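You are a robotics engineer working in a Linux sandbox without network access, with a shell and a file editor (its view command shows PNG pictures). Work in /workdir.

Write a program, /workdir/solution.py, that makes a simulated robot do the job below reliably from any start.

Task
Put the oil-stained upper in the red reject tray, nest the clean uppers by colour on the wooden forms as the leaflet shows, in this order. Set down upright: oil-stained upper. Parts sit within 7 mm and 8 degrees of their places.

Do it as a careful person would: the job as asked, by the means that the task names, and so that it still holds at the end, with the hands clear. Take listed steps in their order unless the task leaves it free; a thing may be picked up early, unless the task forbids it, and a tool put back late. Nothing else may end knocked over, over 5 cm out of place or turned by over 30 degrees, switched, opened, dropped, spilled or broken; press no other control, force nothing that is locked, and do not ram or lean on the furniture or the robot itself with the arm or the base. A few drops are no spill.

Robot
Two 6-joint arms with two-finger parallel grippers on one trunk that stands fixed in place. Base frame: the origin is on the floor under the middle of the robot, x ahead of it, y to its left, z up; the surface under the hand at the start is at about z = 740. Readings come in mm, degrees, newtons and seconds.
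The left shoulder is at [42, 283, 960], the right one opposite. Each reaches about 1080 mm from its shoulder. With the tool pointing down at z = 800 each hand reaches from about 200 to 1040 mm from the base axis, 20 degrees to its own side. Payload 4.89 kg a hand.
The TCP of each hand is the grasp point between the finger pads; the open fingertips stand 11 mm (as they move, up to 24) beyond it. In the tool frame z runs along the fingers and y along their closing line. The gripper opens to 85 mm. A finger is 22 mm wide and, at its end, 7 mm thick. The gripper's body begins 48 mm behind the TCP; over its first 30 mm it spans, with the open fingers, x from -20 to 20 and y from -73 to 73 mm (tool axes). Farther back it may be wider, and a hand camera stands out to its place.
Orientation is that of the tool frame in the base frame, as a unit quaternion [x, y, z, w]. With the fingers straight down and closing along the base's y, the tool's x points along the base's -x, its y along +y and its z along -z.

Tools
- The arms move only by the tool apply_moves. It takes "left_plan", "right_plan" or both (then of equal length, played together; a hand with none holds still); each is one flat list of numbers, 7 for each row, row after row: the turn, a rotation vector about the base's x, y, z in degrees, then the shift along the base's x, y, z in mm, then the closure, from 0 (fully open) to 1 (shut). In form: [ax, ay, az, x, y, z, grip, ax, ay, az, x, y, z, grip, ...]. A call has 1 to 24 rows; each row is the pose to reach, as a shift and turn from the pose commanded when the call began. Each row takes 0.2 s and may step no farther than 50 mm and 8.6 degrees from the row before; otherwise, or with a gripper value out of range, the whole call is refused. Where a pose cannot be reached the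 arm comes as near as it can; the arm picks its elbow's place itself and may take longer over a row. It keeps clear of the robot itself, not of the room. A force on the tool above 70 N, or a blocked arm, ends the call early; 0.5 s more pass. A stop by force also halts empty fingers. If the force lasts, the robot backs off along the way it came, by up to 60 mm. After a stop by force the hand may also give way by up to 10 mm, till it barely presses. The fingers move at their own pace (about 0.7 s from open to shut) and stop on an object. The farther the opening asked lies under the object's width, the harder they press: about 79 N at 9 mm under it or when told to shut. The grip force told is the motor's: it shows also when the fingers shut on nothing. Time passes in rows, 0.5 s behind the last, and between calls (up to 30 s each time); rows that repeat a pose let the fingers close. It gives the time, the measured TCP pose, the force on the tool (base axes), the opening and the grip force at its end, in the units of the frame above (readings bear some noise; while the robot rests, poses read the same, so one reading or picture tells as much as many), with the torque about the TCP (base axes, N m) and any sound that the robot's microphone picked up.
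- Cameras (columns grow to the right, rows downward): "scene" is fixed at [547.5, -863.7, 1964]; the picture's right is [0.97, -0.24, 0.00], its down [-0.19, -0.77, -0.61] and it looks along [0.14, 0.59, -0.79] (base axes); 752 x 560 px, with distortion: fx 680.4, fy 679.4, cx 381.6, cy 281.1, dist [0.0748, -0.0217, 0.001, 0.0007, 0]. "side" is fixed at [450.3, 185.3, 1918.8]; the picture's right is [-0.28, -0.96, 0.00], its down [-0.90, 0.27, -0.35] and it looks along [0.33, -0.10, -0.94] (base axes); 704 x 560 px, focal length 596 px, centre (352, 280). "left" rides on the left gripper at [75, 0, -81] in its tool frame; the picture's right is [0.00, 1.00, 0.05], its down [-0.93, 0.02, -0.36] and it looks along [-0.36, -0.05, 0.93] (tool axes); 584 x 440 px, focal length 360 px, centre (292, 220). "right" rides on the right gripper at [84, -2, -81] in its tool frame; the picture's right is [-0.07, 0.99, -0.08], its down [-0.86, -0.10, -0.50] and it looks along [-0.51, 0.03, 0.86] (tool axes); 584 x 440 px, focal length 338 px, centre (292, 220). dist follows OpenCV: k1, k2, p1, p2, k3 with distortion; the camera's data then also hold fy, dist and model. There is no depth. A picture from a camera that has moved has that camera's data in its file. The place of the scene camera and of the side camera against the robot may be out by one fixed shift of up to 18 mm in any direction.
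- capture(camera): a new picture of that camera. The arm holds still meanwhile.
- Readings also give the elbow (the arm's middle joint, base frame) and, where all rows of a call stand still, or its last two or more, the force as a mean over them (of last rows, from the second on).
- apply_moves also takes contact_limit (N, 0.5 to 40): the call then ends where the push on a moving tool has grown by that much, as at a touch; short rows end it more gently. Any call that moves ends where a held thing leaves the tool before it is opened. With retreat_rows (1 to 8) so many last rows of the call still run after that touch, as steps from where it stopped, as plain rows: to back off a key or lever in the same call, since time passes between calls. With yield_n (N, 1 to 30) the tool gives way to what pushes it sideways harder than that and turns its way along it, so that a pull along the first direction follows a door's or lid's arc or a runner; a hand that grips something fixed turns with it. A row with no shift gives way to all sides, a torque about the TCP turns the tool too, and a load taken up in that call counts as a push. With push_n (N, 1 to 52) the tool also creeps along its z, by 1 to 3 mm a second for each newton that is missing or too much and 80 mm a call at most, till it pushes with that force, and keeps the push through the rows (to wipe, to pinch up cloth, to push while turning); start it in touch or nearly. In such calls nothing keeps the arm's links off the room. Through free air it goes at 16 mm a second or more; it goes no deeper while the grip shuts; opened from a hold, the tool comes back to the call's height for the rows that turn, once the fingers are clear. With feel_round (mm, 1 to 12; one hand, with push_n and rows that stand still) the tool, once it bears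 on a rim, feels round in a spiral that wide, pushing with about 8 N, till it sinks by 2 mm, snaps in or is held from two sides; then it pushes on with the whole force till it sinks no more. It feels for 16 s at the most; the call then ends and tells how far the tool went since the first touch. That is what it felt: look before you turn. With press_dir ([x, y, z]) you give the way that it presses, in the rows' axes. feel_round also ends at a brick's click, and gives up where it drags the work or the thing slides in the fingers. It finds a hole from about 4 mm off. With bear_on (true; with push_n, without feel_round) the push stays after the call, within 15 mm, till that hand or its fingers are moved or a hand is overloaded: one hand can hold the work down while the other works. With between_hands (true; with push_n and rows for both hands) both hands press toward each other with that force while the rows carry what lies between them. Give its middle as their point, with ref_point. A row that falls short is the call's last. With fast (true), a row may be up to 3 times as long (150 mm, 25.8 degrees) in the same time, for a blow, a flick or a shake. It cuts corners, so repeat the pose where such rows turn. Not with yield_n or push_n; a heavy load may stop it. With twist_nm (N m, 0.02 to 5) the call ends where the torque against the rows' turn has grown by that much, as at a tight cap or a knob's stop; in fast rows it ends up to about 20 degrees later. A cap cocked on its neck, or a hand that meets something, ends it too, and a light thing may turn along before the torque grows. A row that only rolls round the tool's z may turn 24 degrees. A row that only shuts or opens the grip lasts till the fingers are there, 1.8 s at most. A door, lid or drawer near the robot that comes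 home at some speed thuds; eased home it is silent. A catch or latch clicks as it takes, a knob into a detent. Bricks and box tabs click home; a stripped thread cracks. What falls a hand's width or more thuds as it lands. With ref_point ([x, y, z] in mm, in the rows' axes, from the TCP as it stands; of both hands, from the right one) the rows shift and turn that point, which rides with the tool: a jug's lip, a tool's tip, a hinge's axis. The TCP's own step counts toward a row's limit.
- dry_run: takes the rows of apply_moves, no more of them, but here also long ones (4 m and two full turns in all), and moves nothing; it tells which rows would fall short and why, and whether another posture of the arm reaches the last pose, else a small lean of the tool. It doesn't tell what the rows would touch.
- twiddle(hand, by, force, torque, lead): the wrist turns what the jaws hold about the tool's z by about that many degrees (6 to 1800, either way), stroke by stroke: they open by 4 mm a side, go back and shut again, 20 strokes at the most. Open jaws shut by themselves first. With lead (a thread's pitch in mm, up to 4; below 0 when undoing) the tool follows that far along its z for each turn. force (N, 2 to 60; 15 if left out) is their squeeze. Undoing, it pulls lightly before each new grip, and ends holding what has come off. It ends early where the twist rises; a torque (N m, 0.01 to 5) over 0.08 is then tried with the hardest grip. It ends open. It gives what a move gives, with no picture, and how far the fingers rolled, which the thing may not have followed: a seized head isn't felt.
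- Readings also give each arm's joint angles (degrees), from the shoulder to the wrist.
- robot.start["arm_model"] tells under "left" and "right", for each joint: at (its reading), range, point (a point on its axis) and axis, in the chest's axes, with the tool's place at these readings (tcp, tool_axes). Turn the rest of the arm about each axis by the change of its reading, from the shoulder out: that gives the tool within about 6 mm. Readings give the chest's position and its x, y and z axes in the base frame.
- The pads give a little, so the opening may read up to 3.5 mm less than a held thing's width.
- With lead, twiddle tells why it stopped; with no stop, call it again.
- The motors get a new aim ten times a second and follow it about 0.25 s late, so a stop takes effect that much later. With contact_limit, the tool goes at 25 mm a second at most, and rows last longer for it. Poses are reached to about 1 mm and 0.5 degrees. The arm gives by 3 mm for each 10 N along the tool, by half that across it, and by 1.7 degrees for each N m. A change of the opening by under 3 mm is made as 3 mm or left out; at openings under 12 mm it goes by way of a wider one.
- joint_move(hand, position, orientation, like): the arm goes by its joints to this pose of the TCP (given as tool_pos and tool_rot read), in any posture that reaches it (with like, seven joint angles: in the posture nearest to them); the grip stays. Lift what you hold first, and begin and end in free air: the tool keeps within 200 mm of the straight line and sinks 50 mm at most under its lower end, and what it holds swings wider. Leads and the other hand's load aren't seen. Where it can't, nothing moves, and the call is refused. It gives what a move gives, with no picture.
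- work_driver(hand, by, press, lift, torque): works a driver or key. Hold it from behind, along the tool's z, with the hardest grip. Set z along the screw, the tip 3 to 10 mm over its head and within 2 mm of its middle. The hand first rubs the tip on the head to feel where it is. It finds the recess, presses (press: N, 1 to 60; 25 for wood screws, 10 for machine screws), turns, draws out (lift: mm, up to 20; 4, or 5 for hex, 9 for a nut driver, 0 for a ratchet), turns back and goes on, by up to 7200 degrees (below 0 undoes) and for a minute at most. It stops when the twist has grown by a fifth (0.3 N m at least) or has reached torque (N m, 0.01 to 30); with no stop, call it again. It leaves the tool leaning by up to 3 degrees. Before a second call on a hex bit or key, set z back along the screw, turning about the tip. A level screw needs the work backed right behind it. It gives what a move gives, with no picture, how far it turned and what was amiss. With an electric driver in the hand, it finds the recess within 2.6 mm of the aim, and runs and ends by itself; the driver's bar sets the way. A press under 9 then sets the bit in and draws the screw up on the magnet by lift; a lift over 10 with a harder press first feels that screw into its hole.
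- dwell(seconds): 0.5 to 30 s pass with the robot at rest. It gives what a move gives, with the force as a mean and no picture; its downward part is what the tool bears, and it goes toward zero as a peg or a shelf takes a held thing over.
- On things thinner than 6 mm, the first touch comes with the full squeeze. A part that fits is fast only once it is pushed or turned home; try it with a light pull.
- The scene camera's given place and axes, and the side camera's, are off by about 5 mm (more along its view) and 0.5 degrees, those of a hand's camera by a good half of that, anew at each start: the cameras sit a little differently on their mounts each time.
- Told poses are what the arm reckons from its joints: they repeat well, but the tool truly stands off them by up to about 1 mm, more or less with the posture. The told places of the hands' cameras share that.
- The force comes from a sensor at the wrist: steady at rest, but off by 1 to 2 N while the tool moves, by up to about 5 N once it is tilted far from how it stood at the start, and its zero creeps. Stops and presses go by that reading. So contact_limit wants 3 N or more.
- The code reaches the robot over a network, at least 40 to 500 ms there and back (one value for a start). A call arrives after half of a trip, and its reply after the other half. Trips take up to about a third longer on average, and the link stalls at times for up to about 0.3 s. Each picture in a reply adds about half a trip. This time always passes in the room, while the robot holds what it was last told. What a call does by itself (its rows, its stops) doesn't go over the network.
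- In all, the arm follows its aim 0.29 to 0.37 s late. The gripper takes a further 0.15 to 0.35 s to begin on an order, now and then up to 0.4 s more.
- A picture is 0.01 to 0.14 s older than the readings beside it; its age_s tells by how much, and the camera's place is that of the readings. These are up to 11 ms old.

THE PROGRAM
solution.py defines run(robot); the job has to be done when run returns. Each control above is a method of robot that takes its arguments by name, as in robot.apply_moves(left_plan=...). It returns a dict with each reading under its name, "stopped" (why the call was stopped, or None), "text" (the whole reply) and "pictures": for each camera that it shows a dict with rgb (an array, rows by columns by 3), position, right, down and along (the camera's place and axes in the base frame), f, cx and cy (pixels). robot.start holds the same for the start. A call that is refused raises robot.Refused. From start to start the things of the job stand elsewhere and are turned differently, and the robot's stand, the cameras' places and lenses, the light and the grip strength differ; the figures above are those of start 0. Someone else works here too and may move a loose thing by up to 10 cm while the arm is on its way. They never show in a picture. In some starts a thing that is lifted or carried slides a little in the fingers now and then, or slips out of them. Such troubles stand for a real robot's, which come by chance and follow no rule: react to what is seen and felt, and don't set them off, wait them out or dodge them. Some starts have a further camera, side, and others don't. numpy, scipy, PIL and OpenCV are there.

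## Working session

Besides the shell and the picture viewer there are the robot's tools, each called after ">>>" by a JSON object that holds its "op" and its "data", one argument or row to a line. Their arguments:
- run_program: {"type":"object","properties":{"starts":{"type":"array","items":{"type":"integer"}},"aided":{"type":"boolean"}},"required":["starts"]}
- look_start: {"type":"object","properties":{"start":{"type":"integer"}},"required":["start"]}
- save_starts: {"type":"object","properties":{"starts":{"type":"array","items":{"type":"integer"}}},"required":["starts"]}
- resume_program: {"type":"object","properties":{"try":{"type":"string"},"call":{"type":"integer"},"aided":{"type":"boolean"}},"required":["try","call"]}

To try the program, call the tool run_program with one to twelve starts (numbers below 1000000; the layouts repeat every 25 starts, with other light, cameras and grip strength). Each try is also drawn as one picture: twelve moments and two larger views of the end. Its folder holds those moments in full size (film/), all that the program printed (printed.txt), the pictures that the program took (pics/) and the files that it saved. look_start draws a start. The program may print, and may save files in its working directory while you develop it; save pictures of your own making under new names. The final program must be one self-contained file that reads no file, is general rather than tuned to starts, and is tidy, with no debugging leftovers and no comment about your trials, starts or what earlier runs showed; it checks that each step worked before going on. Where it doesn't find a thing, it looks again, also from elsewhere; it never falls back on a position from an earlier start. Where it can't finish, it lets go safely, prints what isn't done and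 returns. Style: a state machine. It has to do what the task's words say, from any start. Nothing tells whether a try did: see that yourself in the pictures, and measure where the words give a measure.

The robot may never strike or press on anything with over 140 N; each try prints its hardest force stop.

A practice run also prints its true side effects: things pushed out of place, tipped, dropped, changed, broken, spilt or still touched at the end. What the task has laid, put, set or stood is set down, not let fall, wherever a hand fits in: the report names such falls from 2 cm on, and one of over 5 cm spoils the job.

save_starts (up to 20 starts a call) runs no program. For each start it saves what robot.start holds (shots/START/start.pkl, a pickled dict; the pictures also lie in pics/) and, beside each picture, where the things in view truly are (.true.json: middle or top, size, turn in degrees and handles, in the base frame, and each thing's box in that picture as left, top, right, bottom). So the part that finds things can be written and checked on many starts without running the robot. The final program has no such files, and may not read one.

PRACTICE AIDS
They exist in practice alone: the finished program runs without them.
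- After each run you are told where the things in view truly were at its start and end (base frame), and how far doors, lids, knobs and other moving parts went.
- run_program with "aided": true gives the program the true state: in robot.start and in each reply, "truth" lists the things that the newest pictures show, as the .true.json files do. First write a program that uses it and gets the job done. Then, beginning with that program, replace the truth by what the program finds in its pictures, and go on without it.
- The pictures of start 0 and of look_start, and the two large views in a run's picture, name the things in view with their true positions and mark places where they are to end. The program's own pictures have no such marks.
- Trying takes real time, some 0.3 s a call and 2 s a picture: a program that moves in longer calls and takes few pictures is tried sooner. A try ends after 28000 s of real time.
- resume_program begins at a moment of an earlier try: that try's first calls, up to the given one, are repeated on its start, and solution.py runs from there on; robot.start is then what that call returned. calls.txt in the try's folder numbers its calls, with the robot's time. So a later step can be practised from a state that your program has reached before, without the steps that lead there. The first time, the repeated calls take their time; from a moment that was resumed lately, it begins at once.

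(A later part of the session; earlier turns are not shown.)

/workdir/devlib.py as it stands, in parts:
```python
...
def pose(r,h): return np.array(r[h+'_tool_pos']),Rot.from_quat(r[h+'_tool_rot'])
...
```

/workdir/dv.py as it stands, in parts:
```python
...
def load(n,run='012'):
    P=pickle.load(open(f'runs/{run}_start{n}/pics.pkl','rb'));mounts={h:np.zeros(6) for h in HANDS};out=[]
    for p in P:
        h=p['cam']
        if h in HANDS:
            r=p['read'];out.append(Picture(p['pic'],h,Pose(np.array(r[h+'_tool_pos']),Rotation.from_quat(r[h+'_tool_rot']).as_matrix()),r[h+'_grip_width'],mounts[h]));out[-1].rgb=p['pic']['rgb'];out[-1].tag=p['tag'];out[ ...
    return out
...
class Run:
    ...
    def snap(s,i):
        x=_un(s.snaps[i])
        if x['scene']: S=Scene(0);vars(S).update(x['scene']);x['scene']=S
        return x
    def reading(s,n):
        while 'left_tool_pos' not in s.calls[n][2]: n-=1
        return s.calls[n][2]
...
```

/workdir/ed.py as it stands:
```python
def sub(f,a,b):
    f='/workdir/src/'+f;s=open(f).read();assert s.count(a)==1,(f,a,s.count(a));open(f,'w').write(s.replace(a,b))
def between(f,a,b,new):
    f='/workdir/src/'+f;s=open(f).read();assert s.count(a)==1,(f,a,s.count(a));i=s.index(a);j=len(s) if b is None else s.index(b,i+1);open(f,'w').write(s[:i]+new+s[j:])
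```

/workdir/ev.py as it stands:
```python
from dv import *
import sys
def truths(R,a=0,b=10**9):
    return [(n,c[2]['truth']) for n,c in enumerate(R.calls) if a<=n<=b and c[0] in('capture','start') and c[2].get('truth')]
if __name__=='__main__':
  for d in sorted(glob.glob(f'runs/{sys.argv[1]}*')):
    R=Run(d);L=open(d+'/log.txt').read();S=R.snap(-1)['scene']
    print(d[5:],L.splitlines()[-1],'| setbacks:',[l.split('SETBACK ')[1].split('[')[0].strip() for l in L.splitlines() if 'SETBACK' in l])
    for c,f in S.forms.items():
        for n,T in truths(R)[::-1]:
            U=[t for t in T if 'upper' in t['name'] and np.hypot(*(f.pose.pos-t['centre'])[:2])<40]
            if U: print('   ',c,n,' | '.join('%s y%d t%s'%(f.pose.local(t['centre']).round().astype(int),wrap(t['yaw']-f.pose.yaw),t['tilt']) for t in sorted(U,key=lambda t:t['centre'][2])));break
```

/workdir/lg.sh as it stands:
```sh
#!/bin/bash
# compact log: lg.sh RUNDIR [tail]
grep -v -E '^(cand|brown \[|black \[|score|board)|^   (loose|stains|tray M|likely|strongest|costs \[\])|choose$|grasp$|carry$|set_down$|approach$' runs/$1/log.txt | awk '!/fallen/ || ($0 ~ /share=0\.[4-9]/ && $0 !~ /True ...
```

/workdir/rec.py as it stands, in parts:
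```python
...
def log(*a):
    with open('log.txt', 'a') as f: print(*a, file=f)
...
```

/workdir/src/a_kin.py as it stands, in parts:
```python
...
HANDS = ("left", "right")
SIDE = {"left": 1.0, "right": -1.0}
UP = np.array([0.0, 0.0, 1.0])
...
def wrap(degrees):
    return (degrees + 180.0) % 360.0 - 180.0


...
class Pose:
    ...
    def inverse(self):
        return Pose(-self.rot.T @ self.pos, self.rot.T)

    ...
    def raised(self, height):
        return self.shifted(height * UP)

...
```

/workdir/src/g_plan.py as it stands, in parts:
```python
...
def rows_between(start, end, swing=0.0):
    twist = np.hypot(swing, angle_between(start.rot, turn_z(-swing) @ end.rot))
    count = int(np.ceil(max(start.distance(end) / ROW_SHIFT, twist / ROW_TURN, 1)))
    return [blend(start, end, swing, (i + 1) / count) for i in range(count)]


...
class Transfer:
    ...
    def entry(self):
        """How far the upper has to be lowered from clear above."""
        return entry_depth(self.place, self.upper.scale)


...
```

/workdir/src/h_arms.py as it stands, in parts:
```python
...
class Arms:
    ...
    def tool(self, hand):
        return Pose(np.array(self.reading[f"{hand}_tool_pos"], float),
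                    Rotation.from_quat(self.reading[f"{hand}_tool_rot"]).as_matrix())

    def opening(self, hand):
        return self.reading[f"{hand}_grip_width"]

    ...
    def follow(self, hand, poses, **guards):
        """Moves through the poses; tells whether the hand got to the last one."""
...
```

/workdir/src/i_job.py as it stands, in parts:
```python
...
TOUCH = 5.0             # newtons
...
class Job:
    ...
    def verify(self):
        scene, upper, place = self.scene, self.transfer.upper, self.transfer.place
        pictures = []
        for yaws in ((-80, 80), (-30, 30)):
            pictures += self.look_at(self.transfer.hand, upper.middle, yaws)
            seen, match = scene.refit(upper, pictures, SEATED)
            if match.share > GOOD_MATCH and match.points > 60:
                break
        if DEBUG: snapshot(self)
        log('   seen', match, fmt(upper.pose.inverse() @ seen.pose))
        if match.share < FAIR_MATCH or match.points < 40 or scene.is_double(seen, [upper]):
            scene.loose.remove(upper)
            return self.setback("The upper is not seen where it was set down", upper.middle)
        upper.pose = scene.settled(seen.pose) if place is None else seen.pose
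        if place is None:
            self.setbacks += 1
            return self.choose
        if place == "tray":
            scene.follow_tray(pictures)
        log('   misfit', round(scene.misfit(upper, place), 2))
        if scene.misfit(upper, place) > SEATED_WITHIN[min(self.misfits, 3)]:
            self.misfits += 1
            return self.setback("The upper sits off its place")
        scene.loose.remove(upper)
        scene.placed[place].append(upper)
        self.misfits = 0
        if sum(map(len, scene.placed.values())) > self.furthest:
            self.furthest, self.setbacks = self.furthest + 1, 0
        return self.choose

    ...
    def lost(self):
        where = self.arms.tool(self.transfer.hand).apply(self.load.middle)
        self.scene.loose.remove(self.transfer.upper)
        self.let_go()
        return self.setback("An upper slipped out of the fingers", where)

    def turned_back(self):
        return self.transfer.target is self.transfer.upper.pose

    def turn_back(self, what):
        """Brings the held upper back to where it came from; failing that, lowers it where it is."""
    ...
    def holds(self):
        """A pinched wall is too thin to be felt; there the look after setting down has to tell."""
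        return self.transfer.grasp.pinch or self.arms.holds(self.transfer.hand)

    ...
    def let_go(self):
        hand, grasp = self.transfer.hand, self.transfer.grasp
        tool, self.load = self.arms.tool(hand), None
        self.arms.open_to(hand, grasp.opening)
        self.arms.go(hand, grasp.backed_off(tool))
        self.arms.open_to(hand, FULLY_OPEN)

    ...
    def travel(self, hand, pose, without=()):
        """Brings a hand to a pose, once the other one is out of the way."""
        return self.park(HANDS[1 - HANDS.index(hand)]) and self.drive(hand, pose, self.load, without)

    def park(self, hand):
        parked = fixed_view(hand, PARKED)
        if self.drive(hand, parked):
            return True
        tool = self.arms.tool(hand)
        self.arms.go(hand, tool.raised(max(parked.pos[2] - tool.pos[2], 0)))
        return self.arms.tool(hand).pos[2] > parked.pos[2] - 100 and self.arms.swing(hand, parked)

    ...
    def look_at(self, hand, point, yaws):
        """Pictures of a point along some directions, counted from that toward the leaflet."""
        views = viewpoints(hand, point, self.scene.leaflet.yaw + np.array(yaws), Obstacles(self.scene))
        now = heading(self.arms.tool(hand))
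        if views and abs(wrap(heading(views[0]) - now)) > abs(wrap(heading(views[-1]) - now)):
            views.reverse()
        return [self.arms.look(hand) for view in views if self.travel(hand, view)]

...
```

View /tmp/a.png

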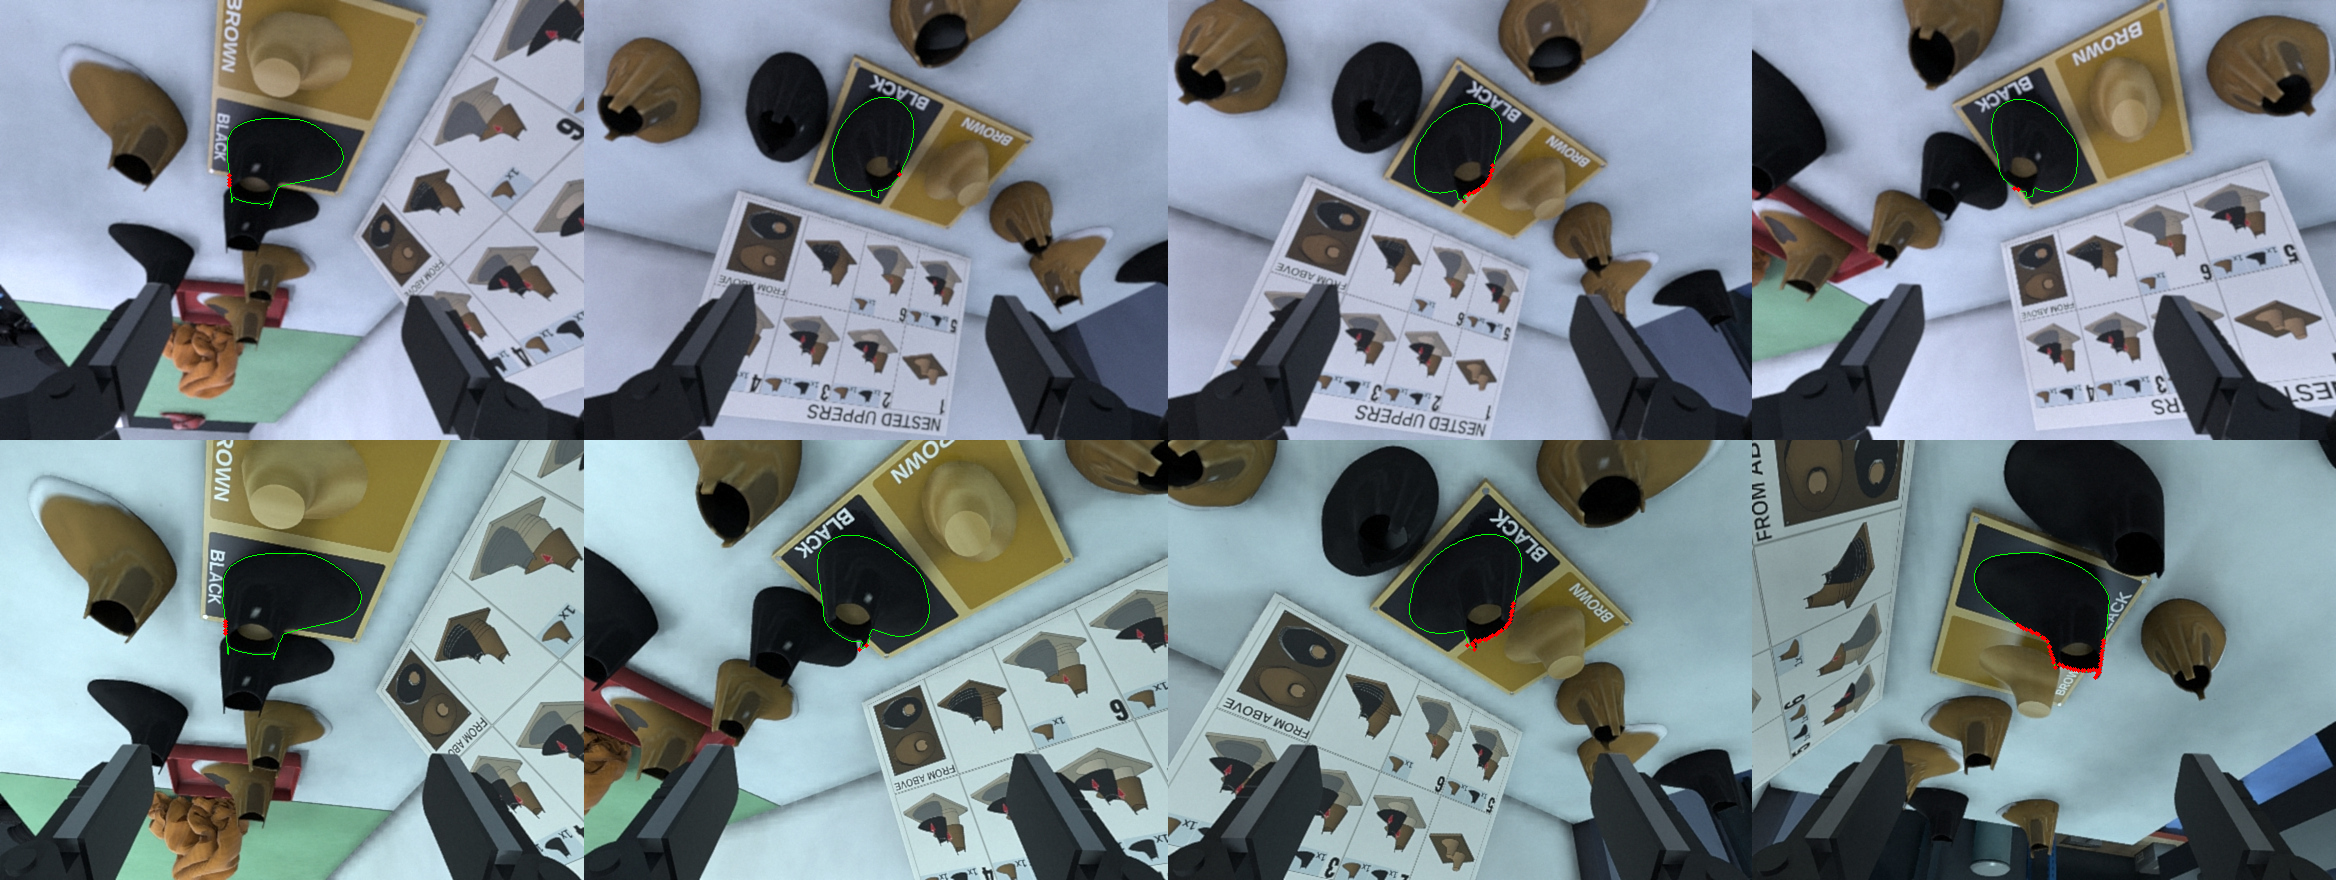

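```bash
cd /workdir && python - <<'E'
from ed import *
sub('i_job.py','''        for yaws in ((-80, 80), (-30, 30)):
            pictures += self.look_at(self.transfer.hand, upper.middle, yaws)
''','''        own = self.transfer.hand
        for hand, yaws in ((own, (-80, 80)), (OTHER[own], (-100, 100)), (own, (-30, 30)), (OTHER[own], (-50, 50))):
            pictures += self.look_at(hand, upper.middle, yaws)
''')
sub('i_job.py','self.park(HANDS[1 - HANDS.index(hand)])','self.park(OTHER[hand])')
sub('a_kin.py','''SIDE = {''','''OTHER = {"left": "right", "right": "left"}
SIDE = {''')
E
cat > xa.py <<'E'
def set_down(self):
    transfer, hand = self.transfer, self.transfer.hand
    seat = transfer.target @ self.load.pose.inverse()
    above = seat.raised(transfer.entry())
    nest = transfer.place in self.scene.forms and self.scene.placed[transfer.place]
    slowly = [seat.raised(height) for height in np.arange(8.5, 2 if nest else -26, -1.5)]
    self.arms.follow(hand, [above] + rows_between(above, seat.raised(10)) + slowly, contact_limit=TOUCH)
    log('   touch', (self.arms.tool(hand).pos - seat.pos).round(1), self.arms.reading[f"{hand}_contact_force"], self.arms.opening(hand), bool(self.arms.reading['stopped']))
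    if not self.holds():
        return self.lost()
    if self.arms.tool(hand).pos[2] > seat.pos[2] + 16 and not self.turned_back():
        return self.turn_back("The upper met something above its place")
    transfer.upper.pose = transfer.target
    self.let_go()
    return self.verify
Job.set_down = set_down
E
python build.py dev xa.py; for s in 336 332 333; do ./lg.sh 024_start$s 300 | grep -E 'touch|seen' | cut -c1-100 | paste - - ; echo; done
```

```text
1888 lines
 touch [ 0.6 -0.1 -1.2] [-0.2, -0.1, 1.2] 50.1	 seen 0.92/228 [-0.5 0.8 0.4] [0.7 0.3 1.3]
 touch [ 0. 0.4 -0. ] [-0.3, -0.1, 1.0] 51.3	 seen 0.83/223 [1.3 1.2 1. ] [-0.1 -0. 0.1]
 touch [-0. -0.3 -0.3] [-0.4, -0.4, 1.5] 53.1	 seen 0.95/64 [ 0.3 -1.2 0.5] [-0.2 -0.7 -1.3]
 touch [ 0.1 0.1 -0.2] [0.1, -0.9, 1.3] 51.9	 seen 0.93/116 [-0.9 0.8 1. ] [ 0.8 0.7 -0.3]
 touch [-0.1 -0.1 3.7] [-1.0, -0.3, 0.9] 50.4	 seen 0.88/87 [-0.3 0.2 0.2] [ 0.1 -0.2 -0.2]
 touch [-0.2 -0.1 -0.5] [-0.6, 0.0, 1.0] 52.5	 seen 0.90/98 [2.4 0.2 1.4] [ 0.9 -1.1 -1.1]
 touch [ 0.4 0.1 -0.7] [0.5, 0.0, 0.0] 54.0	 seen 0.76/124 [ 3.9 -0.1 2.4] [ 0.3 -3.3 -2.1]
 touch [ 0.4 -0.2 -0.4] [-0.2, -0.1, 1.2] 53.7	 seen 0.74/114 [ 2.7 -0.8 4. ] [ 0.4 -2.8 -0.3]
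 touch [ 0.1 -0.1 3.8] [-0.7, -1.0, 0.8] 51.3	 seen 0.67/135 [ 3.8 -0.4 3.5] [ 0.4 -2.8 -1.3]
 touch [ 0. -0.2 -0.8] [-1.5, -0.8, 3.0] 53.7	 seen 0.80/107 [ 3.4 -0.3 2.5] [ 1. -3.5 -3. ]
 touch [ 0.1 -0.6 0.6] [-0.6, 0.6, 0.8] 52.5	 seen 0.62/173 [6.3 0.6 3.8] [ 0.4 -4.1 -0.1]
 touch [ 0.4 -0. -1. ] [-0.4, -0.5, 1.1] 53.7	 seen 0.71/142 [4.8 1. 3.7] [ 1.1 -3.6 -1.2]
 touch [0. 0.3 1. ] [-0.5, -1.3, 0.7] 53.1	 seen 0.72/131 [4.1 0.1 3.6] [ 1. -3.6 -1.8]
 touch [ 0.1 -0.3 0. ] [-0.3, -0.7, 0.9] 52.8	 seen 0.96/178 [0.8 0.3 1. ] [ 0.4 1.4 -0.2]
 touch [ 0.7 -0.3 -0.7] [-0.1, -0.4, 0.3] 52.8	 seen 0.77/130 [ 3.2 -1.6 3.4] [ 0.6 -3.2 -1. ]
 touch [ 0.6 -0.3 1.7] [-1.3, -0.6, 1.4] 52.8	 seen 0.76/132 [ 3.9 -0.5 3.1] [ 0.1 -2.7 -0.7]

 touch [ 0.2 -0.6 -0.1] [0.3, 0.4, 0.1] 52.0	 seen 0.84/204 [ 1.1 -1.3 2.6] [-0.4 -0.7 0.3]
 touch [ 0.1 0.2 -0.1] [0.1, -0.3, 0.6] 52.4	 seen 0.92/79 [-0.9 0.2 1.2] [ 0.2 0.2 -0.2]
 touch [ 0.1 -0.6 -0.1] [0.0, 0.5, 0.9] 51.2	 seen 0.99/100 [ 0.3 -0.9 1.3] [ 0.4 0.6 -0.1]
 touch [ 0.7 -0.5 -0.4] [0.7, -0.1, 0.0] 52.4	 seen 0.94/95 [ 1.5 -0.5 2.3] [ 0.3 -1.3 -1.5]
 touch [ 0.4 -0.3 -0.4] [-0.3, -0.5, 1.2] 52.0	 seen 0.98/109 [-0.2 -0.2 2. ] [ 0.7 0.1 -1. ]
 touch [ 0.3 -0.2 -0.4] [0.8, 0.4, -0.6] 52.9	 seen 0.88/103 [1.7 0.4 2.5] [ 0.7 -1.9 -1.2]
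 touch [-0.4 0.1 -0.1] [-1.2, 0.0, 0.5] 52.0	 seen 0.95/122 [ 0.1 -0.8 2.2] [ 0.8 -0.5 -1.7]
 touch [ 0.8 -0.4 0.1] [-0.6, 0.6, -0.3] 52.4	 seen 0.81/135 [ 4.3 -0.4 3.8] [-0.4 -3.2 -0.3]
 touch [ 0.3 -0.1 3.1] [0.3, 0.8, -0.9] 51.2	 seen 0.8/130 [ 3.9 -0.6 3.8] [-0.1 -3. -0.6]
 touch [-0.1 0.4 -0.7] [0.5, 0.6, 2.0] 50.8	 seen 0.96/75 [0.6 1. 1.8] [-0. -1.3 -0.7]
 touch [ 0.4 0.2 -0.8] [0.3, 0.7, 1.8] 52.9	 seen 0.96/81 [-0.6 1. 1.3] [ 0.4 -0.4 -0.2]

 touch [ 0.3 0.5 -0.5] [3.8, -0.1, 2.9] 50.9	 seen 0.76/242 [ 2.9 -1.5 1.9] [-1.4 -0.3 0.1]
 touch [-0.3 -0.8 -0.3] [-0.2, -0.2, 1.6] 49.2	 seen 0.89/64 [-2.3 0.2 0.1] [0.8 0.4 1.9]
 touch [ 0.5 -0.2 -0.4] [0.5, -0.1, 0.5] 50.9	 seen 0.95/70 [0.4 0. 0.4] [-0. 0.3 0.7]
 touch [ 0.6 0. -0.6] [0.1, -0.1, 1.2] 49.6	 seen 0.89/76 [-0.2 -1. 0.9] [-0.3 -0.8 0.5]
 touch [-0.7 0. -0.3] [0.3, -0.3, 0.9] 50.9	 seen 0.93/75 [-0.3 -1.3 1.5] [ 0. -0.4 -0.1]
 touch [ 0.5 -0.3 -0.6] [-0.4, -0.1, 1.3] 49.2	 seen 0.80/91 [ 3.1 -0.7 2.6] [-0.1 -2.8 -0.8]
 touch [-0.2 0.2 0.2] [-0.2, -0.4, 0.1] 50.4	 seen 0.95/81 [1.1 0.2 1.6] [ 0.2 -1. -0.9]
 touch [ 0.1 0.5 -0.7] [-0.4, 0.3, 1.0] 61.2	 seen 0.84/96 [ 1. -1.2 2.8] [-0.7 -3.6 0.6]
 touch [ 1.2 0.5 -0. ] [-0.1, 0.0, 1.3] 50.9	 seen 0.87/91 [ 3.3 -0.1 2.9] [ 0.4 -2.2 0.3]
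 touch [ 0.3 0.3 -0.7] [3.8, 0.5, 3.5] 48.8	 seen 0.91/103 [ 1.1 -0.6 0.7] [ 0.4 -1.1 -1.3]
```

>>> {"op": "run_program", "data": {
  "starts": [336,332,333,329],
  "aided": true
}}

```text
start 336: the program ran to its end; ended at 856 s after 365 calls; force stops 0; side effects: none; picture: runs/025_start336/film.png
truly, at the start (base frame, mm): oil-stained upper middle [930.0, 467.0, 789.0], turned -11.0 degrees; red reject tray top [812.0, -378.0, 743.0], turned 119.0 degrees; small brown upper middle [684.0, -13.0, 791.0], turned -20.0 degrees; small brown upper middle [613.0, 241.0, 791.0], turned -39.0 degrees; small brown upper middle [889.0, -89.0, 791.0], turned -169.0 degrees; small brown upper middle [808.0, 300.0, 791.0], turned -5.0 degrees; small brown upper middle [781.0, 587.0, 791.0], turned 113.0 degrees; small black upper middle [702.0, -225.0, 791.0], turned 169.0 degrees; small black upper middle [587.0, 584.0, 791.0], turned 33.0 degrees; small black upper middle [669.0, 417.0, 791.0], turned 14.0 degrees; small black upper middle [1059.0, -213.0, 791.0], turned 4.0 degrees
truly, at the end (base frame, mm): oil-stained upper middle [812.0, -377.0, 793.0], turned 29.0 degrees; red reject tray top [812.0, -378.0, 743.0], turned 119.0 degrees; small brown upper middle [834.0, 172.0, 828.0], turned 11.0 degrees; small brown upper middle [837.0, 173.0, 803.0], turned 13.0 degrees; small brown upper middle [835.0, 170.0, 853.0], turned 8.0 degrees; small brown upper middle [835.0, 172.0, 815.0], turned 12.0 degrees; small brown upper middle [834.0, 171.0, 840.0], turned 10.0 degrees; small black upper middle [855.0, 48.0, 803.0], turned 8.0 degrees; small black upper middle [854.0, 47.0, 829.0], turned 7.0 degrees; small black upper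 middle [855.0, 47.0, 817.0], turned 7.0 degrees; small black upper middle [854.0, 47.0, 842.0], turned 6.0 degrees
truly, parts that move: light switch rocker turns from -7 (shut) to 7 (open) degrees: 7 at the start, 7 to 7 on the way, 7 at the end
An upper slipped out of the fingers.
The upper sits off its place.
The upper sits off its place.
The upper sits off its place.
An upper slipped out of the fingers.
An upper slipped out of the fingers.
An upper slipped out of the fingers.
The upper sits off its place.
Done: the oil-stained upper stands in the reject tray and the clean uppers are nested by colour.

start 332: the program ran to its end; ended at 550 s after 233 calls; force stops 0; side effects: none; picture: runs/025_start332/film.png
truly, at the start (base frame, mm): oil-stained upper middle [648.0, 227.0, 797.0], turned 92.0 degrees; red reject tray top [830.0, -675.0, 750.0], turned 71.0 degrees; small brown upper middle [712.0, 36.0, 797.0], turned -77.0 degrees; small brown upper middle [808.0, 152.0, 797.0], turned -12.0 degrees; small brown upper middle [887.0, -424.0, 797.0], turned -4.0 degrees; small brown upper middle [1001.0, 146.0, 797.0], turned -5.0 degrees; small brown upper middle [1115.0, 262.0, 797.0], turned -24.0 degrees; small black upper middle [702.0, -512.0, 797.0], turned 176.0 degrees; small black upper middle [636.0, -224.0, 797.0], turned 115.0 degrees; small black upper middle [901.0, 17.0, 797.0], turned 7.0 degrees; small black upper middle [885.0, -550.0, 797.0], turned -23.0 degrees
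truly, at the end (base frame, mm): oil-stained upper middle [829.0, -674.0, 801.0], turned 161.0 degrees; red reject tray top [830.0, -675.0, 750.0], turned 71.0 degrees; small brown upper middle [891.0, -127.0, 808.0], turned -8.0 degrees; small brown upper middle [889.0, -127.0, 832.0], turned -9.0 degrees; small brown upper middle [890.0, -128.0, 820.0], turned -9.0 degrees; small brown upper middle [889.0, -128.0, 857.0], turned -10.0 degrees; small brown upper middle [888.0, -128.0, 844.0], turned -9.0 degrees; small black upper middle [874.0, -246.0, 833.0], turned -10.0 degrees; small black upper middle [875.0, -246.0, 808.0], turned -9.0 degrees; small black upper middle [873.0, -246.0, 846.0], turned -10.0 degrees; small black upper middle [875.0, -246.0, 821.0], turned -10.0 degrees
The upper is not where it was.
The upper sits off its place.
Done: the oil-stained upper stands in the reject tray and the clean uppers are nested by colour.

start 333: the program ran to its end; ended at 500 s after 196 calls; force stops 0; side effects: none; picture: runs/025_start333/film.png
truly, at the start (base frame, mm): oil-stained upper middle [877.0, -48.0, 780.0], turned -168.0 degrees; red reject tray top [796.0, -352.0, 735.0], turned 91.0 degrees; small brown upper middle [638.0, 373.0, 779.0], turned -110.0 degrees; small brown upper middle [929.0, -166.0, 779.0], turned 24.0 degrees; small brown upper middle [591.0, 179.0, 779.0], turned 21.0 degrees; small brown upper middle [907.0, 453.0, 779.0], turned 19.0 degrees; small brown upper middle [846.0, 303.0, 779.0], turned 169.0 degrees; small black upper middle [707.0, -51.0, 779.0], turned 123.0 degrees; small black upper middle [1005.0, 649.0, 779.0], turned 115.0 degrees; small black upper middle [656.0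, -204.0, 779.0], turned 19.0 degrees; small black upper middle [746.0, 655.0, 779.0], turned 178.0 degrees; red reject tray middle [796.0, -352.0, 745.0], turned -89.0 degrees
truly, at the end (base frame, mm): oil-stained upper middle [794.0, -353.0, 784.0], turned -178.0 degrees; red reject tray top [796.0, -352.0, 735.0], turned 91.0 degrees; small brown upper middle [826.0, 187.0, 813.0], turned 2.0 degrees; small brown upper middle [825.0, 187.0, 836.0], turned 3.0 degrees; small brown upper middle [827.0, 187.0, 802.0], turned 3.0 degrees; small brown upper middle [825.0, 187.0, 825.0], turned 1.0 degrees; small brown upper middle [828.0, 188.0, 791.0], turned 3.0 degrees; small black upper middle [833.0, 74.0, 791.0], turned 4.0 degrees; small black upper middle [831.0, 73.0, 827.0], turned 4.0 degrees; small black upper middle [833.0, 73.0, 803.0], turned 3.0 degrees; small black upper middle [832.0, 73.0, 815.0], turned 2.0 degrees
truly, parts that move: light switch rocker turns from -7 (shut) to 7 (open) degrees: 7 at the start, 7 to 7 on the way, 7 at the end
Done: the oil-stained upper stands in the reject tray and the clean uppers are nested by colour.

start 329: the program ran to its end; ended at 489 s after 213 calls; force stops 0; side effects: none; picture: runs/025_start329/film.png
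truly, at the start (base frame, mm): oil-stained upper middle [541.0, 171.0, 784.0], turned 30.0 degrees; red reject tray top [756.0, -566.0, 736.0], turned 95.0 degrees; small brown upper middle [831.0, 260.0, 781.0], turned 169.0 degrees; small brown upper middle [592.0, 407.0, 781.0], turned 49.0 degrees; small brown upper middle [822.0, -397.0, 781.0], turned -16.0 degrees; small brown upper middle [796.0, 118.0, 781.0], turned 41.0 degrees; small brown upper middle [573.0, -93.0, 781.0], turned 138.0 degrees; small black upper middle [778.0, -254.0, 781.0], turned 0.0 degrees; small black upper middle [595.0, -402.0, 781.0], turned 159.0 degrees; small black upper middle [794.0, 427.0, 781.0], turned 15.0 degrees; small black upper middle [531.0, -283.0, 781.0], turned 31.0 degrees; red reject tray middle [756.0, -566.0, 747.0], turned -85.0 degrees; orange t-shirt middle [712.0, -792.0, 776.0], its own corners (two of the hem, then the upper outer ends) [[703.0, -698.0, 736.0], [731.0, -802.0, 734.0], [582.0, -712.0, 744.0], [771.0, -722.0, 733.0]], the middle of its top edge [681.0, -902.0, 736.0], 12% lying open
truly, at the end (base frame, mm): oil-stained upper middle [754.0, -565.0, 788.0], turned -175.0 degrees; red reject tray top [756.0, -566.0, 736.0], turned 95.0 degrees; small brown upper middle [770.0, -31.0, 816.0], turned 0.0 degrees; small brown upper middle [770.0, -31.0, 828.0], turned -1.0 degrees; small brown upper middle [770.0, -31.0, 840.0], turned -1.0 degrees; small brown upper middle [772.0, -30.0, 793.0], turned 1.0 degrees; small brown upper middle [771.0, -30.0, 804.0], turned 1.0 degrees; small black upper middle [772.0, -147.0, 816.0], turned 1.0 degrees; small black upper middle [773.0, -147.0, 804.0], turned 1.0 degrees; small black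 upper middle [772.0, -148.0, 828.0], turned 1.0 degrees; small black upper middle [775.0, -147.0, 793.0], turned 1.0 degrees
truly, parts that move: light switch rocker turns from -7 (shut) to 7 (open) degrees: 7 at the start, 7 to 7 on the way, 7 at the end
Done: the oil-stained upper stands in the reject tray and the clean uppers are nested by colour.
```

```bash
cd /workdir && python ev.py 025; for s in 336 332 333; do ./lg.sh 025_start$s 300 | grep -E '^ (touch|seen)' | cut -c1-100 | paste - - ; echo; done
```

```text
025_start329 real 441 s, cpu 22 s, calls 214, pictures 67 | setbacks: []
    black 212 [ 2  0 48] y0 t0 | [ 0  0 59] y0 t2 | [-1  0 71] y0 t5 | [-1 -1 83] y0 t7
    brown 212 [ 0  1 48] y0 t0 | [-1  1 59] y0 t2 | [-2  0 71] y0 t5 | [-2  0 83] y-1 t7 | [-2  0 95] y-1 t9
025_start332 real 497 s, cpu 26 s, calls 234, pictures 74 | setbacks: ['The upper is not where it was', 'The upper sits off its place None']
    black 232 [-1  1 51] y0 t0 | [-1  1 64] y-1 t1 | [-2  0 76] y-1 t3 | [-3  0 89] y-1 t5
    brown 232 [-2  1 51] y0 t0 | [-3  0 63] y0 t2 | [-4  0 75] y0 t4 | [-5 -1 87] y0 t7 | [ -4   0 100] y-1 t9
025_start333 real 453 s, cpu 25 s, calls 197, pictures 61 | setbacks: []
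    black 195 [-3  0 50] y0 t0 | [-3 -1 62] y0 t1 | [-4 -1 74] y-1 t2 | [-5 -1 86] y0 t4
    brown 195 [-1  1 50] y0 t0 | [-2  0 61] y0 t2 | [-3  0 72] y-1 t4 | [-4  0 84] y-2 t6 | [-4  0 95] y0 t9
025_start336 real 793 s, cpu 35 s, calls 366, pictures 109 | setbacks: ['An upper slipped out of the fingers', 'The upper sits off its place None', 'The upper sits off its place None', 'The upper sits off its place None', 'An upper slipped out of the fingers', 'An upper slipped out of the fingers', 'An upper slipped out of the fingers', 'The upper sits off its place None']
    black 364 [-1  0 51] y0 t0 | [-1 -1 65] y0 t1 | [-2 -1 77] y0 t3 | [-2 -1 90] y-1 t4
    brown 364 [-2  2 51] y5 t0 | [-4  2 63] y4 t2 | [-5  2 76] y3 t4 | [-5  1 88] y2 t7 | [ -4   0 101] y0 t8
 touch [ 0.1 -0. -0.1] [-0.2, -0.8, 1.3] 51.3 True	 seen 0.81/220 [0.9 1.5 0.9] [0.3 0. 0.4]
 touch [-0.2 -0.3 -0.3] [-0.6, -0.6, 1.4] 52.5 True	 seen 0.93/63 [-0.2 -0.5 0.2] [-0.2 -0.5 -0.7]
 touch [ 0.4 -0.1 -0. ] [-1.1, -0.2, 2.2] 51.3 True	 seen 0.89/104 [-0.9 0.3 1.2] [-0.9 1.2 -1. ]
 touch [0.5 0.3 9.1] [-0.1, -0.2, 0.8] 46.8 True	 seen 0.90/87 [-1. 0.6 0.4] [-1.1 -0.1 1.4]
 touch [-0.2 0.1 2.9] [0.3, -1.3, -0.3] 51.9 False	 seen 0.92/97 [1.3 0.3 1.6] [ 0.8 -0.4 -0.7]
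 touch [0.1 0.8 1.7] [0.3, 0.0, -0.4] 53.1 False	 seen 0.82/101 [ 2. -0.5 1.9] [-0.1 -2.6 -2.2]
 touch [0.5 0. 2.4] [-0.4, 0.3, -0.2] 52.8 False	 seen 0.91/92 [ 1.9 -0.6 2.7] [-0.2 -1.6 -0.1]
 touch [ 0.2 -0.3 2.7] [-1.1, -0.6, 1.7] 51.6 False	 seen 0.84/119 [ 4. -0.7 3.6] [ 0.8 -4.7 -3.4]
 touch [ 1. -0.1 3.3] [-0.1, -0.7, 0.3] 51.9 False	 seen 0.65/353 [ 7.8 -1.2 4.4] [ 0.3 -5.1 -0.5]
 touch [ 0.3 -0.2 3.4] [0.1, -0.6, 0.1] 51.9 False	 seen 0.69/157 [5. 0.7 3. ] [ 1.1 -3.8 -0.8]
 touch [0.5 0.3 2.7] [0.1, -1.1, -0.1] 53.1 False	 seen 0.67/152 [ 5.5 -0.2 4.4] [ 0.2 -4.3 -1.1]
 touch [ 0.7 -0.1 3.9] [-0.7, -0.3, 1.0] 52.8 False	 seen 0.71/144 [ 5.5 -0.5 3.8] [ 0.2 -4.3 -1.6]
 touch [ 0.1 -0. -0.1] [-0.3, -0.2, 2.1] 51.9 True	 seen 0.97/177 [0.4 1.1 0.6] [ 0.3 0.9 -0.1]
 touch [-0.6 0.3 3.1] [-0.2, -0.6, 0.2] 54.9 False	 seen 0.84/115 [-3. 0.9 0.3] [ 0.5 -1.5 -0.2]
 touch [ 0.2 -0.5 2.4] [-1.0, -1.4, 1.1] 51.6 False	 seen 0.94/105 [1.4 1.2 1.4] [ 0.7 -1.6 1.1]

 touch [-0.2 -0.2 -0.2] [0.4, 0.7, 0.5] 52.4 True	 seen 0.85/203 [ 1.9 -1. 2.3] [-0.2 -0.7 0.3]
 touch [ 0.1 -0. -0.1] [0.0, 0.3, 0.1] 52.0 True	 seen 0.89/79 [-1. 0. 0.4] [0.3 0.3 0.1]
 touch [ 0.3 -0.1 -0.4] [0.2, 0.0, 0.5] 51.2 True	 seen 0.96/95 [0.5 0.7 0.4] [0.6 0.6 0.3]
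 touch [0.2 1.5 2.8] [0.0, 0.4, -0.5] 52.0 False	 seen 0.93/96 [-0.8 -0.6 1.4] [-0.2 -0.3 -0.9]
 touch [-0.3 -0.3 2.9] [-0.1, 0.6, -0.5] 51.2 False	 seen 0.63/92 [0.2 0.6 1.3] [-1.3 0.5 -4. ]
 touch [ 0.1 -0.3 2.8] [0.3, -0.2, -0.7] 52.0 False	 seen 0.87/108 [ 1.6 -1.3 2.3] [ 0. -1.7 -1.9]
 touch [0.3 0.6 2.5] [-1.6, 0.2, 0.8] 51.7 False	 seen 0.66/75 [ 2.2 -1. 4.9] [-1.2 -0.9 -3.1]
 touch [ 0.9 -0. 6.6] [-1.2, 0.4, 1.0] 50.0 True	 seen 0.89/100 [0.8 1. 0.8] [-0.2 -2. 1.7]
 touch [ 0.7 -0.4 3. ] [-0.5, 0.3, 0.2] 52.0 False	 seen 0.87/112 [1. 1.2 2.4] [-0.1 -1.8 -0.8]
 touch [0. 0.5 2. ] [0.2, 0.7, 1.4] 50.8 False	 seen 0.94/76 [0.1 2.1 1.9] [-0.4 -0.9 1.5]
 touch [-0.7 -0.8 3. ] [0.9, 0.2, 1.0] 52.9 False	 seen 0.95/80 [-0.8 0.1 1.5] [ 0.2 -0.9 -1.1]

 touch [-0.3 -0.1 -0.1] [2.1, 0.0, 1.9] 50.4 True	 seen 0.80/242 [3.3 0.2 1.8] [-0.8 -0.3 1.1]
 touch [ 0.8 -0.5 -0.1] [-0.1, -0.3, 1.2] 49.6 True	 seen 0.85/63 [-1.5 0.6 0.3] [0.5 0.5 2. ]
 touch [-0. 0.2 -0.3] [-0.2, 0.1, 1.4] 51.1 True	 seen 0.93/73 [0.6 1.4 1. ] [ 0.5 0.2 -0.5]
 touch [-0.1 -0. 2.4] [0.5, 0.3, 0.1] 49.6 False	 seen 0.88/78 [-2. -0.3 0.6] [0.1 0.1 0.3]
 touch [0.6 0.3 1.7] [0.2, -0.2, 0.4] 51.1 False	 seen 0.92/76 [ 0.3 -0.2 1.6] [ 0.1 -0.1 -1.2]
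 touch [ 0.4 -0.6 1.9] [0.6, -0.1, 0.6] 49.6 False	 seen 0.85/91 [ 0.5 -1.2 1.8] [-0.4 -1.2 0.3]
 touch [-0.4 -0.2 1.7] [0.4, -0.3, 0.5] 50.9 False	 seen 0.93/82 [ 1.2 -0.4 2.8] [-0.4 -1.2 -0.1]
 touch [-0.2 0.3 2.4] [0.0, 0.1, 1.1] 61.6 False	 seen 0.84/98 [ 0.9 -0.2 3. ] [-0.6 -3.2 0.9]
 touch [-0.1 -1. 2.1] [0.2, -0.5, 0.4] 50.9 False	 seen 0.94/86 [ 0.1 -0.9 2.3] [ 0.1 -1. -0.9]
 touch [ 0.3 -0.7 2.2] [4.0, 0.2, 2.5] 48.8 False	 seen 0.93/105 [ 0.1 -0.4 1. ] [ 0.3 -0.6 -1.9]
```

View /workdir/runs/025_start336/film.png

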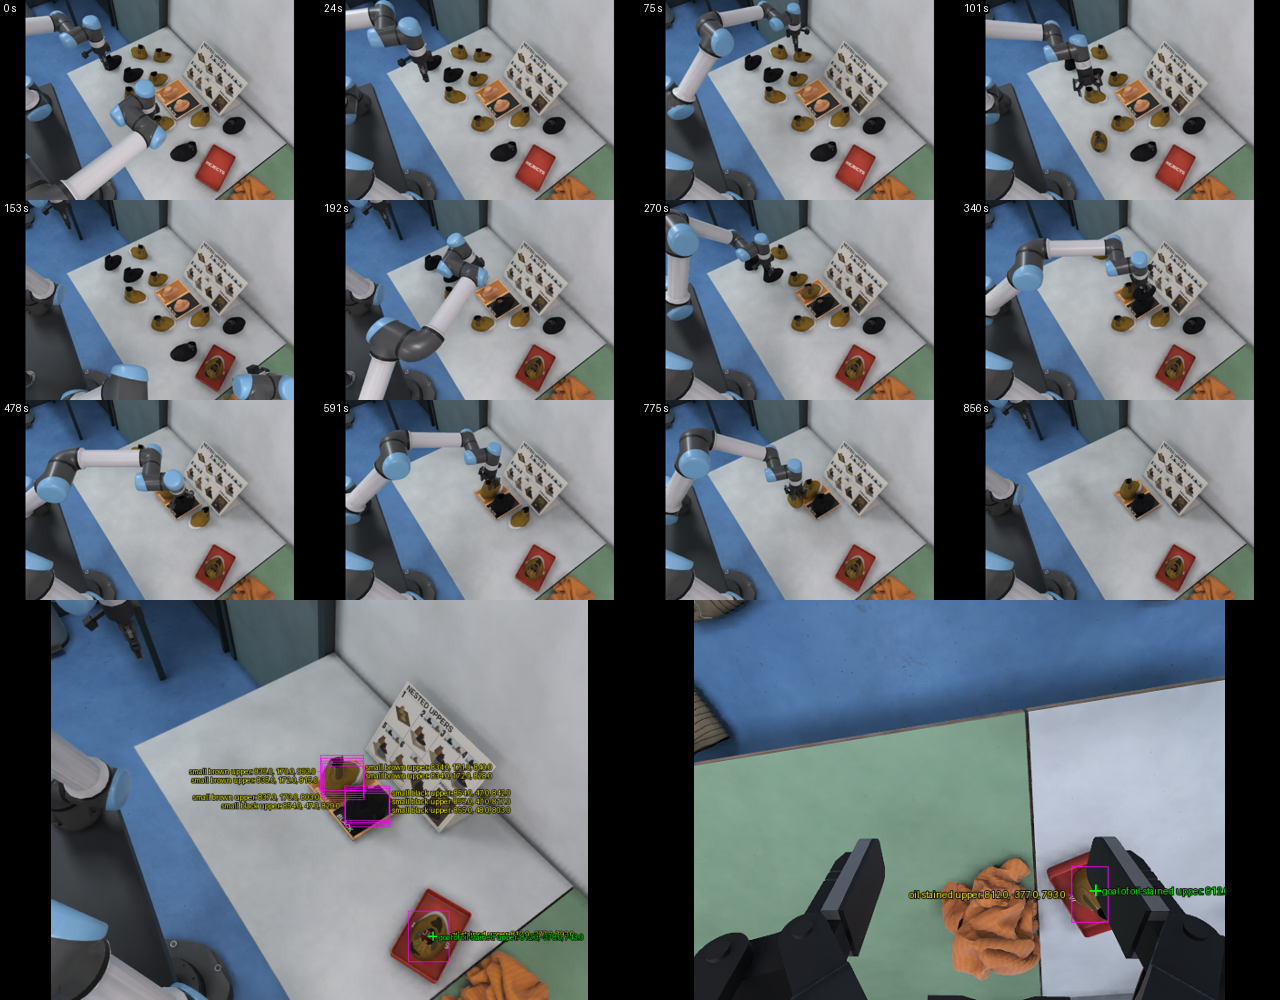

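```bash
cd /workdir && ./lg.sh 025_start336 300 | cut -c1-130 | awk '/slipped/{c++} c>=2' | head -90
```

```text
 SETBACK An upper slipped out of the fingers [699. 187. 948.]
 676.1 #274 search_nearby
 top black 0.89/173 0.42
 top brown 0.90/215 0.6
 costs [1.]
 plan brown [667. 189. 739.] 94 0 left -165 (0, 0, '') -> brown [826. 169. 801.] 8 10
 sighted 0.98/148 [0.3 0.3 0. ] 0.1
 sighted 1.0/110 [ 0.1 -0.1 0. ] -0.2
 width 53.1 39.6
 SETBACK An upper slipped out of the fingers [667. 189. 810.]
 708.0 #291 search_nearby
 top black 0.81/266 0.4
 top brown 0.88/254 0.54
 costs [1.]
 plan brown [667. 190. 739.] 94 0 left -165 (0, 0, '') -> brown [826. 169. 801.] 8 10
 sighted 0.97/146 [0.1 0.2 0. ] 0.2
 sighted 1.0/109 [-0.1 -0.1 0. ] -0.3
 width 53.1 40.6
 #307 stopped: stopped in row 7 (left hand): the held thing left the tool; the commanded pose is now the measured one
 slid 91.4
 SETBACK An upper slipped out of the fingers [706. 190. 947.]
 749.7 #313 search_nearby
 top black 0.80/243 0.37
 top brown 0.92/261 0.54
 costs [3.]
 plan brown [709. 178. 739.] 84 0 left -30 (0, 0, '') -> brown [826. 169. 801.] 8 10
 sighted 0.8/100 [-0.4 0. 0. ] 3.3
 sighted 0.71/82 [-0.2 -0.4 0. ] -0.9
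 width 56.4 29.7
 slid 2.9
 touch [-0.6 0.3 3.1] [-0.2, -0.6, 0.2] 54.9 False
 790.9 #333 verify
 seen 0.84/115 [-3. 0.9 0.3] [ 0.5 -1.5 -0.2]
 misfit 0.63
 SETBACK The upper sits off its place None
 costs [1.3]
 plan brown [823. 170. 802.] 7 8 left 0 (0, 0, '') -> brown [826. 169. 801.] 8 10
 sighted 0.92/52 [-1.1 0.1 -0.2] -1.3
 sighted 1.0/40 [-1.1 0.6 -0.2] -0.1
 width 51.6 36.7
 touch [ 0.2 -0.5 2.4] [-1.0, -1.4, 1.1] 51.6 False
 820.2 #347 verify
 seen 0.94/105 [1.4 1.2 1.4] [ 0.7 -1.6 1.1]
 misfit 0.25
 828.1 #351 inspect
 top black 0.86/229 0.42
 top brown 0.93/200 0.19
 top tray 0.84/319 0.36
 851.8 #364 finish
real 793 s, cpu 35 s, calls 366, pictures 109
```

```bash
cd /workdir && cat > w.py <<'E'
from ev import *
R=Run('runs/025_start336');S=R.snap(-1)['scene'];f=S.forms['brown'];last=None
for n,T in truths(R):
    U=[t for t in T if 'upper' in t['name'] and np.hypot(*(f.pose.pos-t['centre'])[:2])<40 and t['centre'][2]<860]
    s=' '.join('y%d'%wrap(t['yaw']-f.pose.yaw) for t in sorted(U,key=lambda t:t['centre'][2]))
    if U and s!=last: print(n,s);last=s
E
python w.py; ./lg.sh 024_start325 300 | head -22 | cut -c1-130; ./lg.sh 024_start330 300 | head -45 | cut -c1-130
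```

```text
95 y0
130 y0 y0
159 y0 y0 y0
227 y0 y0 y-1 y0
242 y0 y0 y-1 y-1
335 y4 y4 y3 y1 y0
349 y5 y4 y3 y2 y0
 0.0 #0 survey
 costs [4.5]
 plan tray [1049. -219. 742.] -165 0 right 180 (45, 0, '') -> tray [ 883. -441. 746.] -170 0
 sighted 0.97/95 [-4. -1.3 0. ] -2.4
 sighted 0.97/92 [7. 2. 0.] 4.3
 width 47.5 58.0
 82.4 #38 sight_tray
 tray under the load 0.97/37 [-1.8 -0.5 0. ] [-0. -0. -0.2]
 touch [ 0.3 0. -0. ] [2.6, -0.6, 0.8] 47.5
 90.6 #42 verify
 seen 0.82/226 [5.2 1.4 1.2] [ 0.4 -0.3 3.1]
 misfit 0.75
 SETBACK The upper sits off its place None
 costs [0.]
 plan tray [ 879. -443. 747.] -167 1 right 180 (0, 0, '') -> tray [ 883. -441. 746.] 10 0
 sighted 0.87/131 [-1.2 -0.5 0. ] -0.8
 sighted 0.92/131 [-1. -0.6 0. ] -0.8
 width 50.8 59.4
 119.0 #54 sight_tray
 tray under the load 1.0/68 [-0.1 -1.2 -0. ] [-0. 0. 0.]
 touch [0.5 0.2 1.3] [0.1, -0.3, 0.6] 50.8
 127.0 #58 verify
 0.0 #0 survey
 costs [17.4 8.7]
 plan tray [833. 583. 748.] 124 0 left 180 (0, 0, '') -> None [606. 12. 748.] 60 0
 sighted 0.96/120 [0.2 1.8 0. ] 0.9
 sighted 0.98/108 [-0.2 0.2 0. ] 0.5
 width 50.4 92.1
 slid 3.8
 touch [0.6 0.4 0.5] [0.2, 0.0, 0.7] 48.8
 91.4 #42 verify
 seen 0.92/214 [1.3 2. 1.4] [0.5 0.3 3.6]
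 costs [1.1]
 plan tray [605. 14. 748.] 64 0 right 180 (0, 0, '') -> tray [ 732. -417. 752.] 15 0
 sighted 0.01/148 [-3.7 -5.5 -0. ] 0.4
 SETBACK The upper is not where it was [605. 14. 798.]
 108.0 #49 search_nearby
 costs [1.2]
 plan tray [552. 21. 748.] 62 0 right 180 (0, 0, '') -> tray [ 731. -414. 752.] 16 0
 sighted 0.98/149 [-1.2 0.2 0. ] 0.1
 sighted 1.0/128 [ 0.4 -0.1 0. ] 0.2
 width 49.9 93.2
 slid 5.5
 141.5 #66 sight_tray
 tray under the load 1.0/71 [-0.5 -3.1 -0. ] [ 0. -0. -1.2]
 touch [ 0.8 -0.2 0.4] [-0.7, -1.0, 1.2] 47.6
 148.8 #70 verify
 seen 0.88/251 [1.6 3.3 0.2] [ 0. -0.4 5.3]
 misfit 0.92
 SETBACK The upper sits off its place None
 costs [0.]
 plan tray [ 732. -411. 753.] 22 0 right 180 (0, 0, '') -> tray [ 732. -417. 752.] 15 0
 sighted 0.92/150 [-0.9 0.5 0. ] 0.9
 sighted 0.96/125 [-1.1 0.2 0. ] 1.1
 width 49.9 92.1
 173.4 #82 sight_tray
 tray under the load 0.98/70 [-0.1 -0.1 -0. ] [ 0. -0. -0.1]
 touch [ 1.2 -0.3 0.8] [0.1, -1.2, 1.6] 49.7
 180.7 #86 verify
 seen 0.89/255 [1.6 2.3 0.3] [-0.3 -0.4 3.4]
 misfit 0.43
 costs [2.5 1.4 1.8 1.9]
 plan black [591. 172. 748.] -144 0 left 180 (0, 0, '') -> black [841. 15. 760.] 6 0
 sighted 0.97/135 [0.9 0.5 0. ] 0.1
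 sighted 0.99/111 [-0.2 -0.3 0. ] 0.1
 width 49.2 82.1
 touch [ 0.8 0.2 -0. ] [-0.2, 0.3, 0.6] 49.2
```

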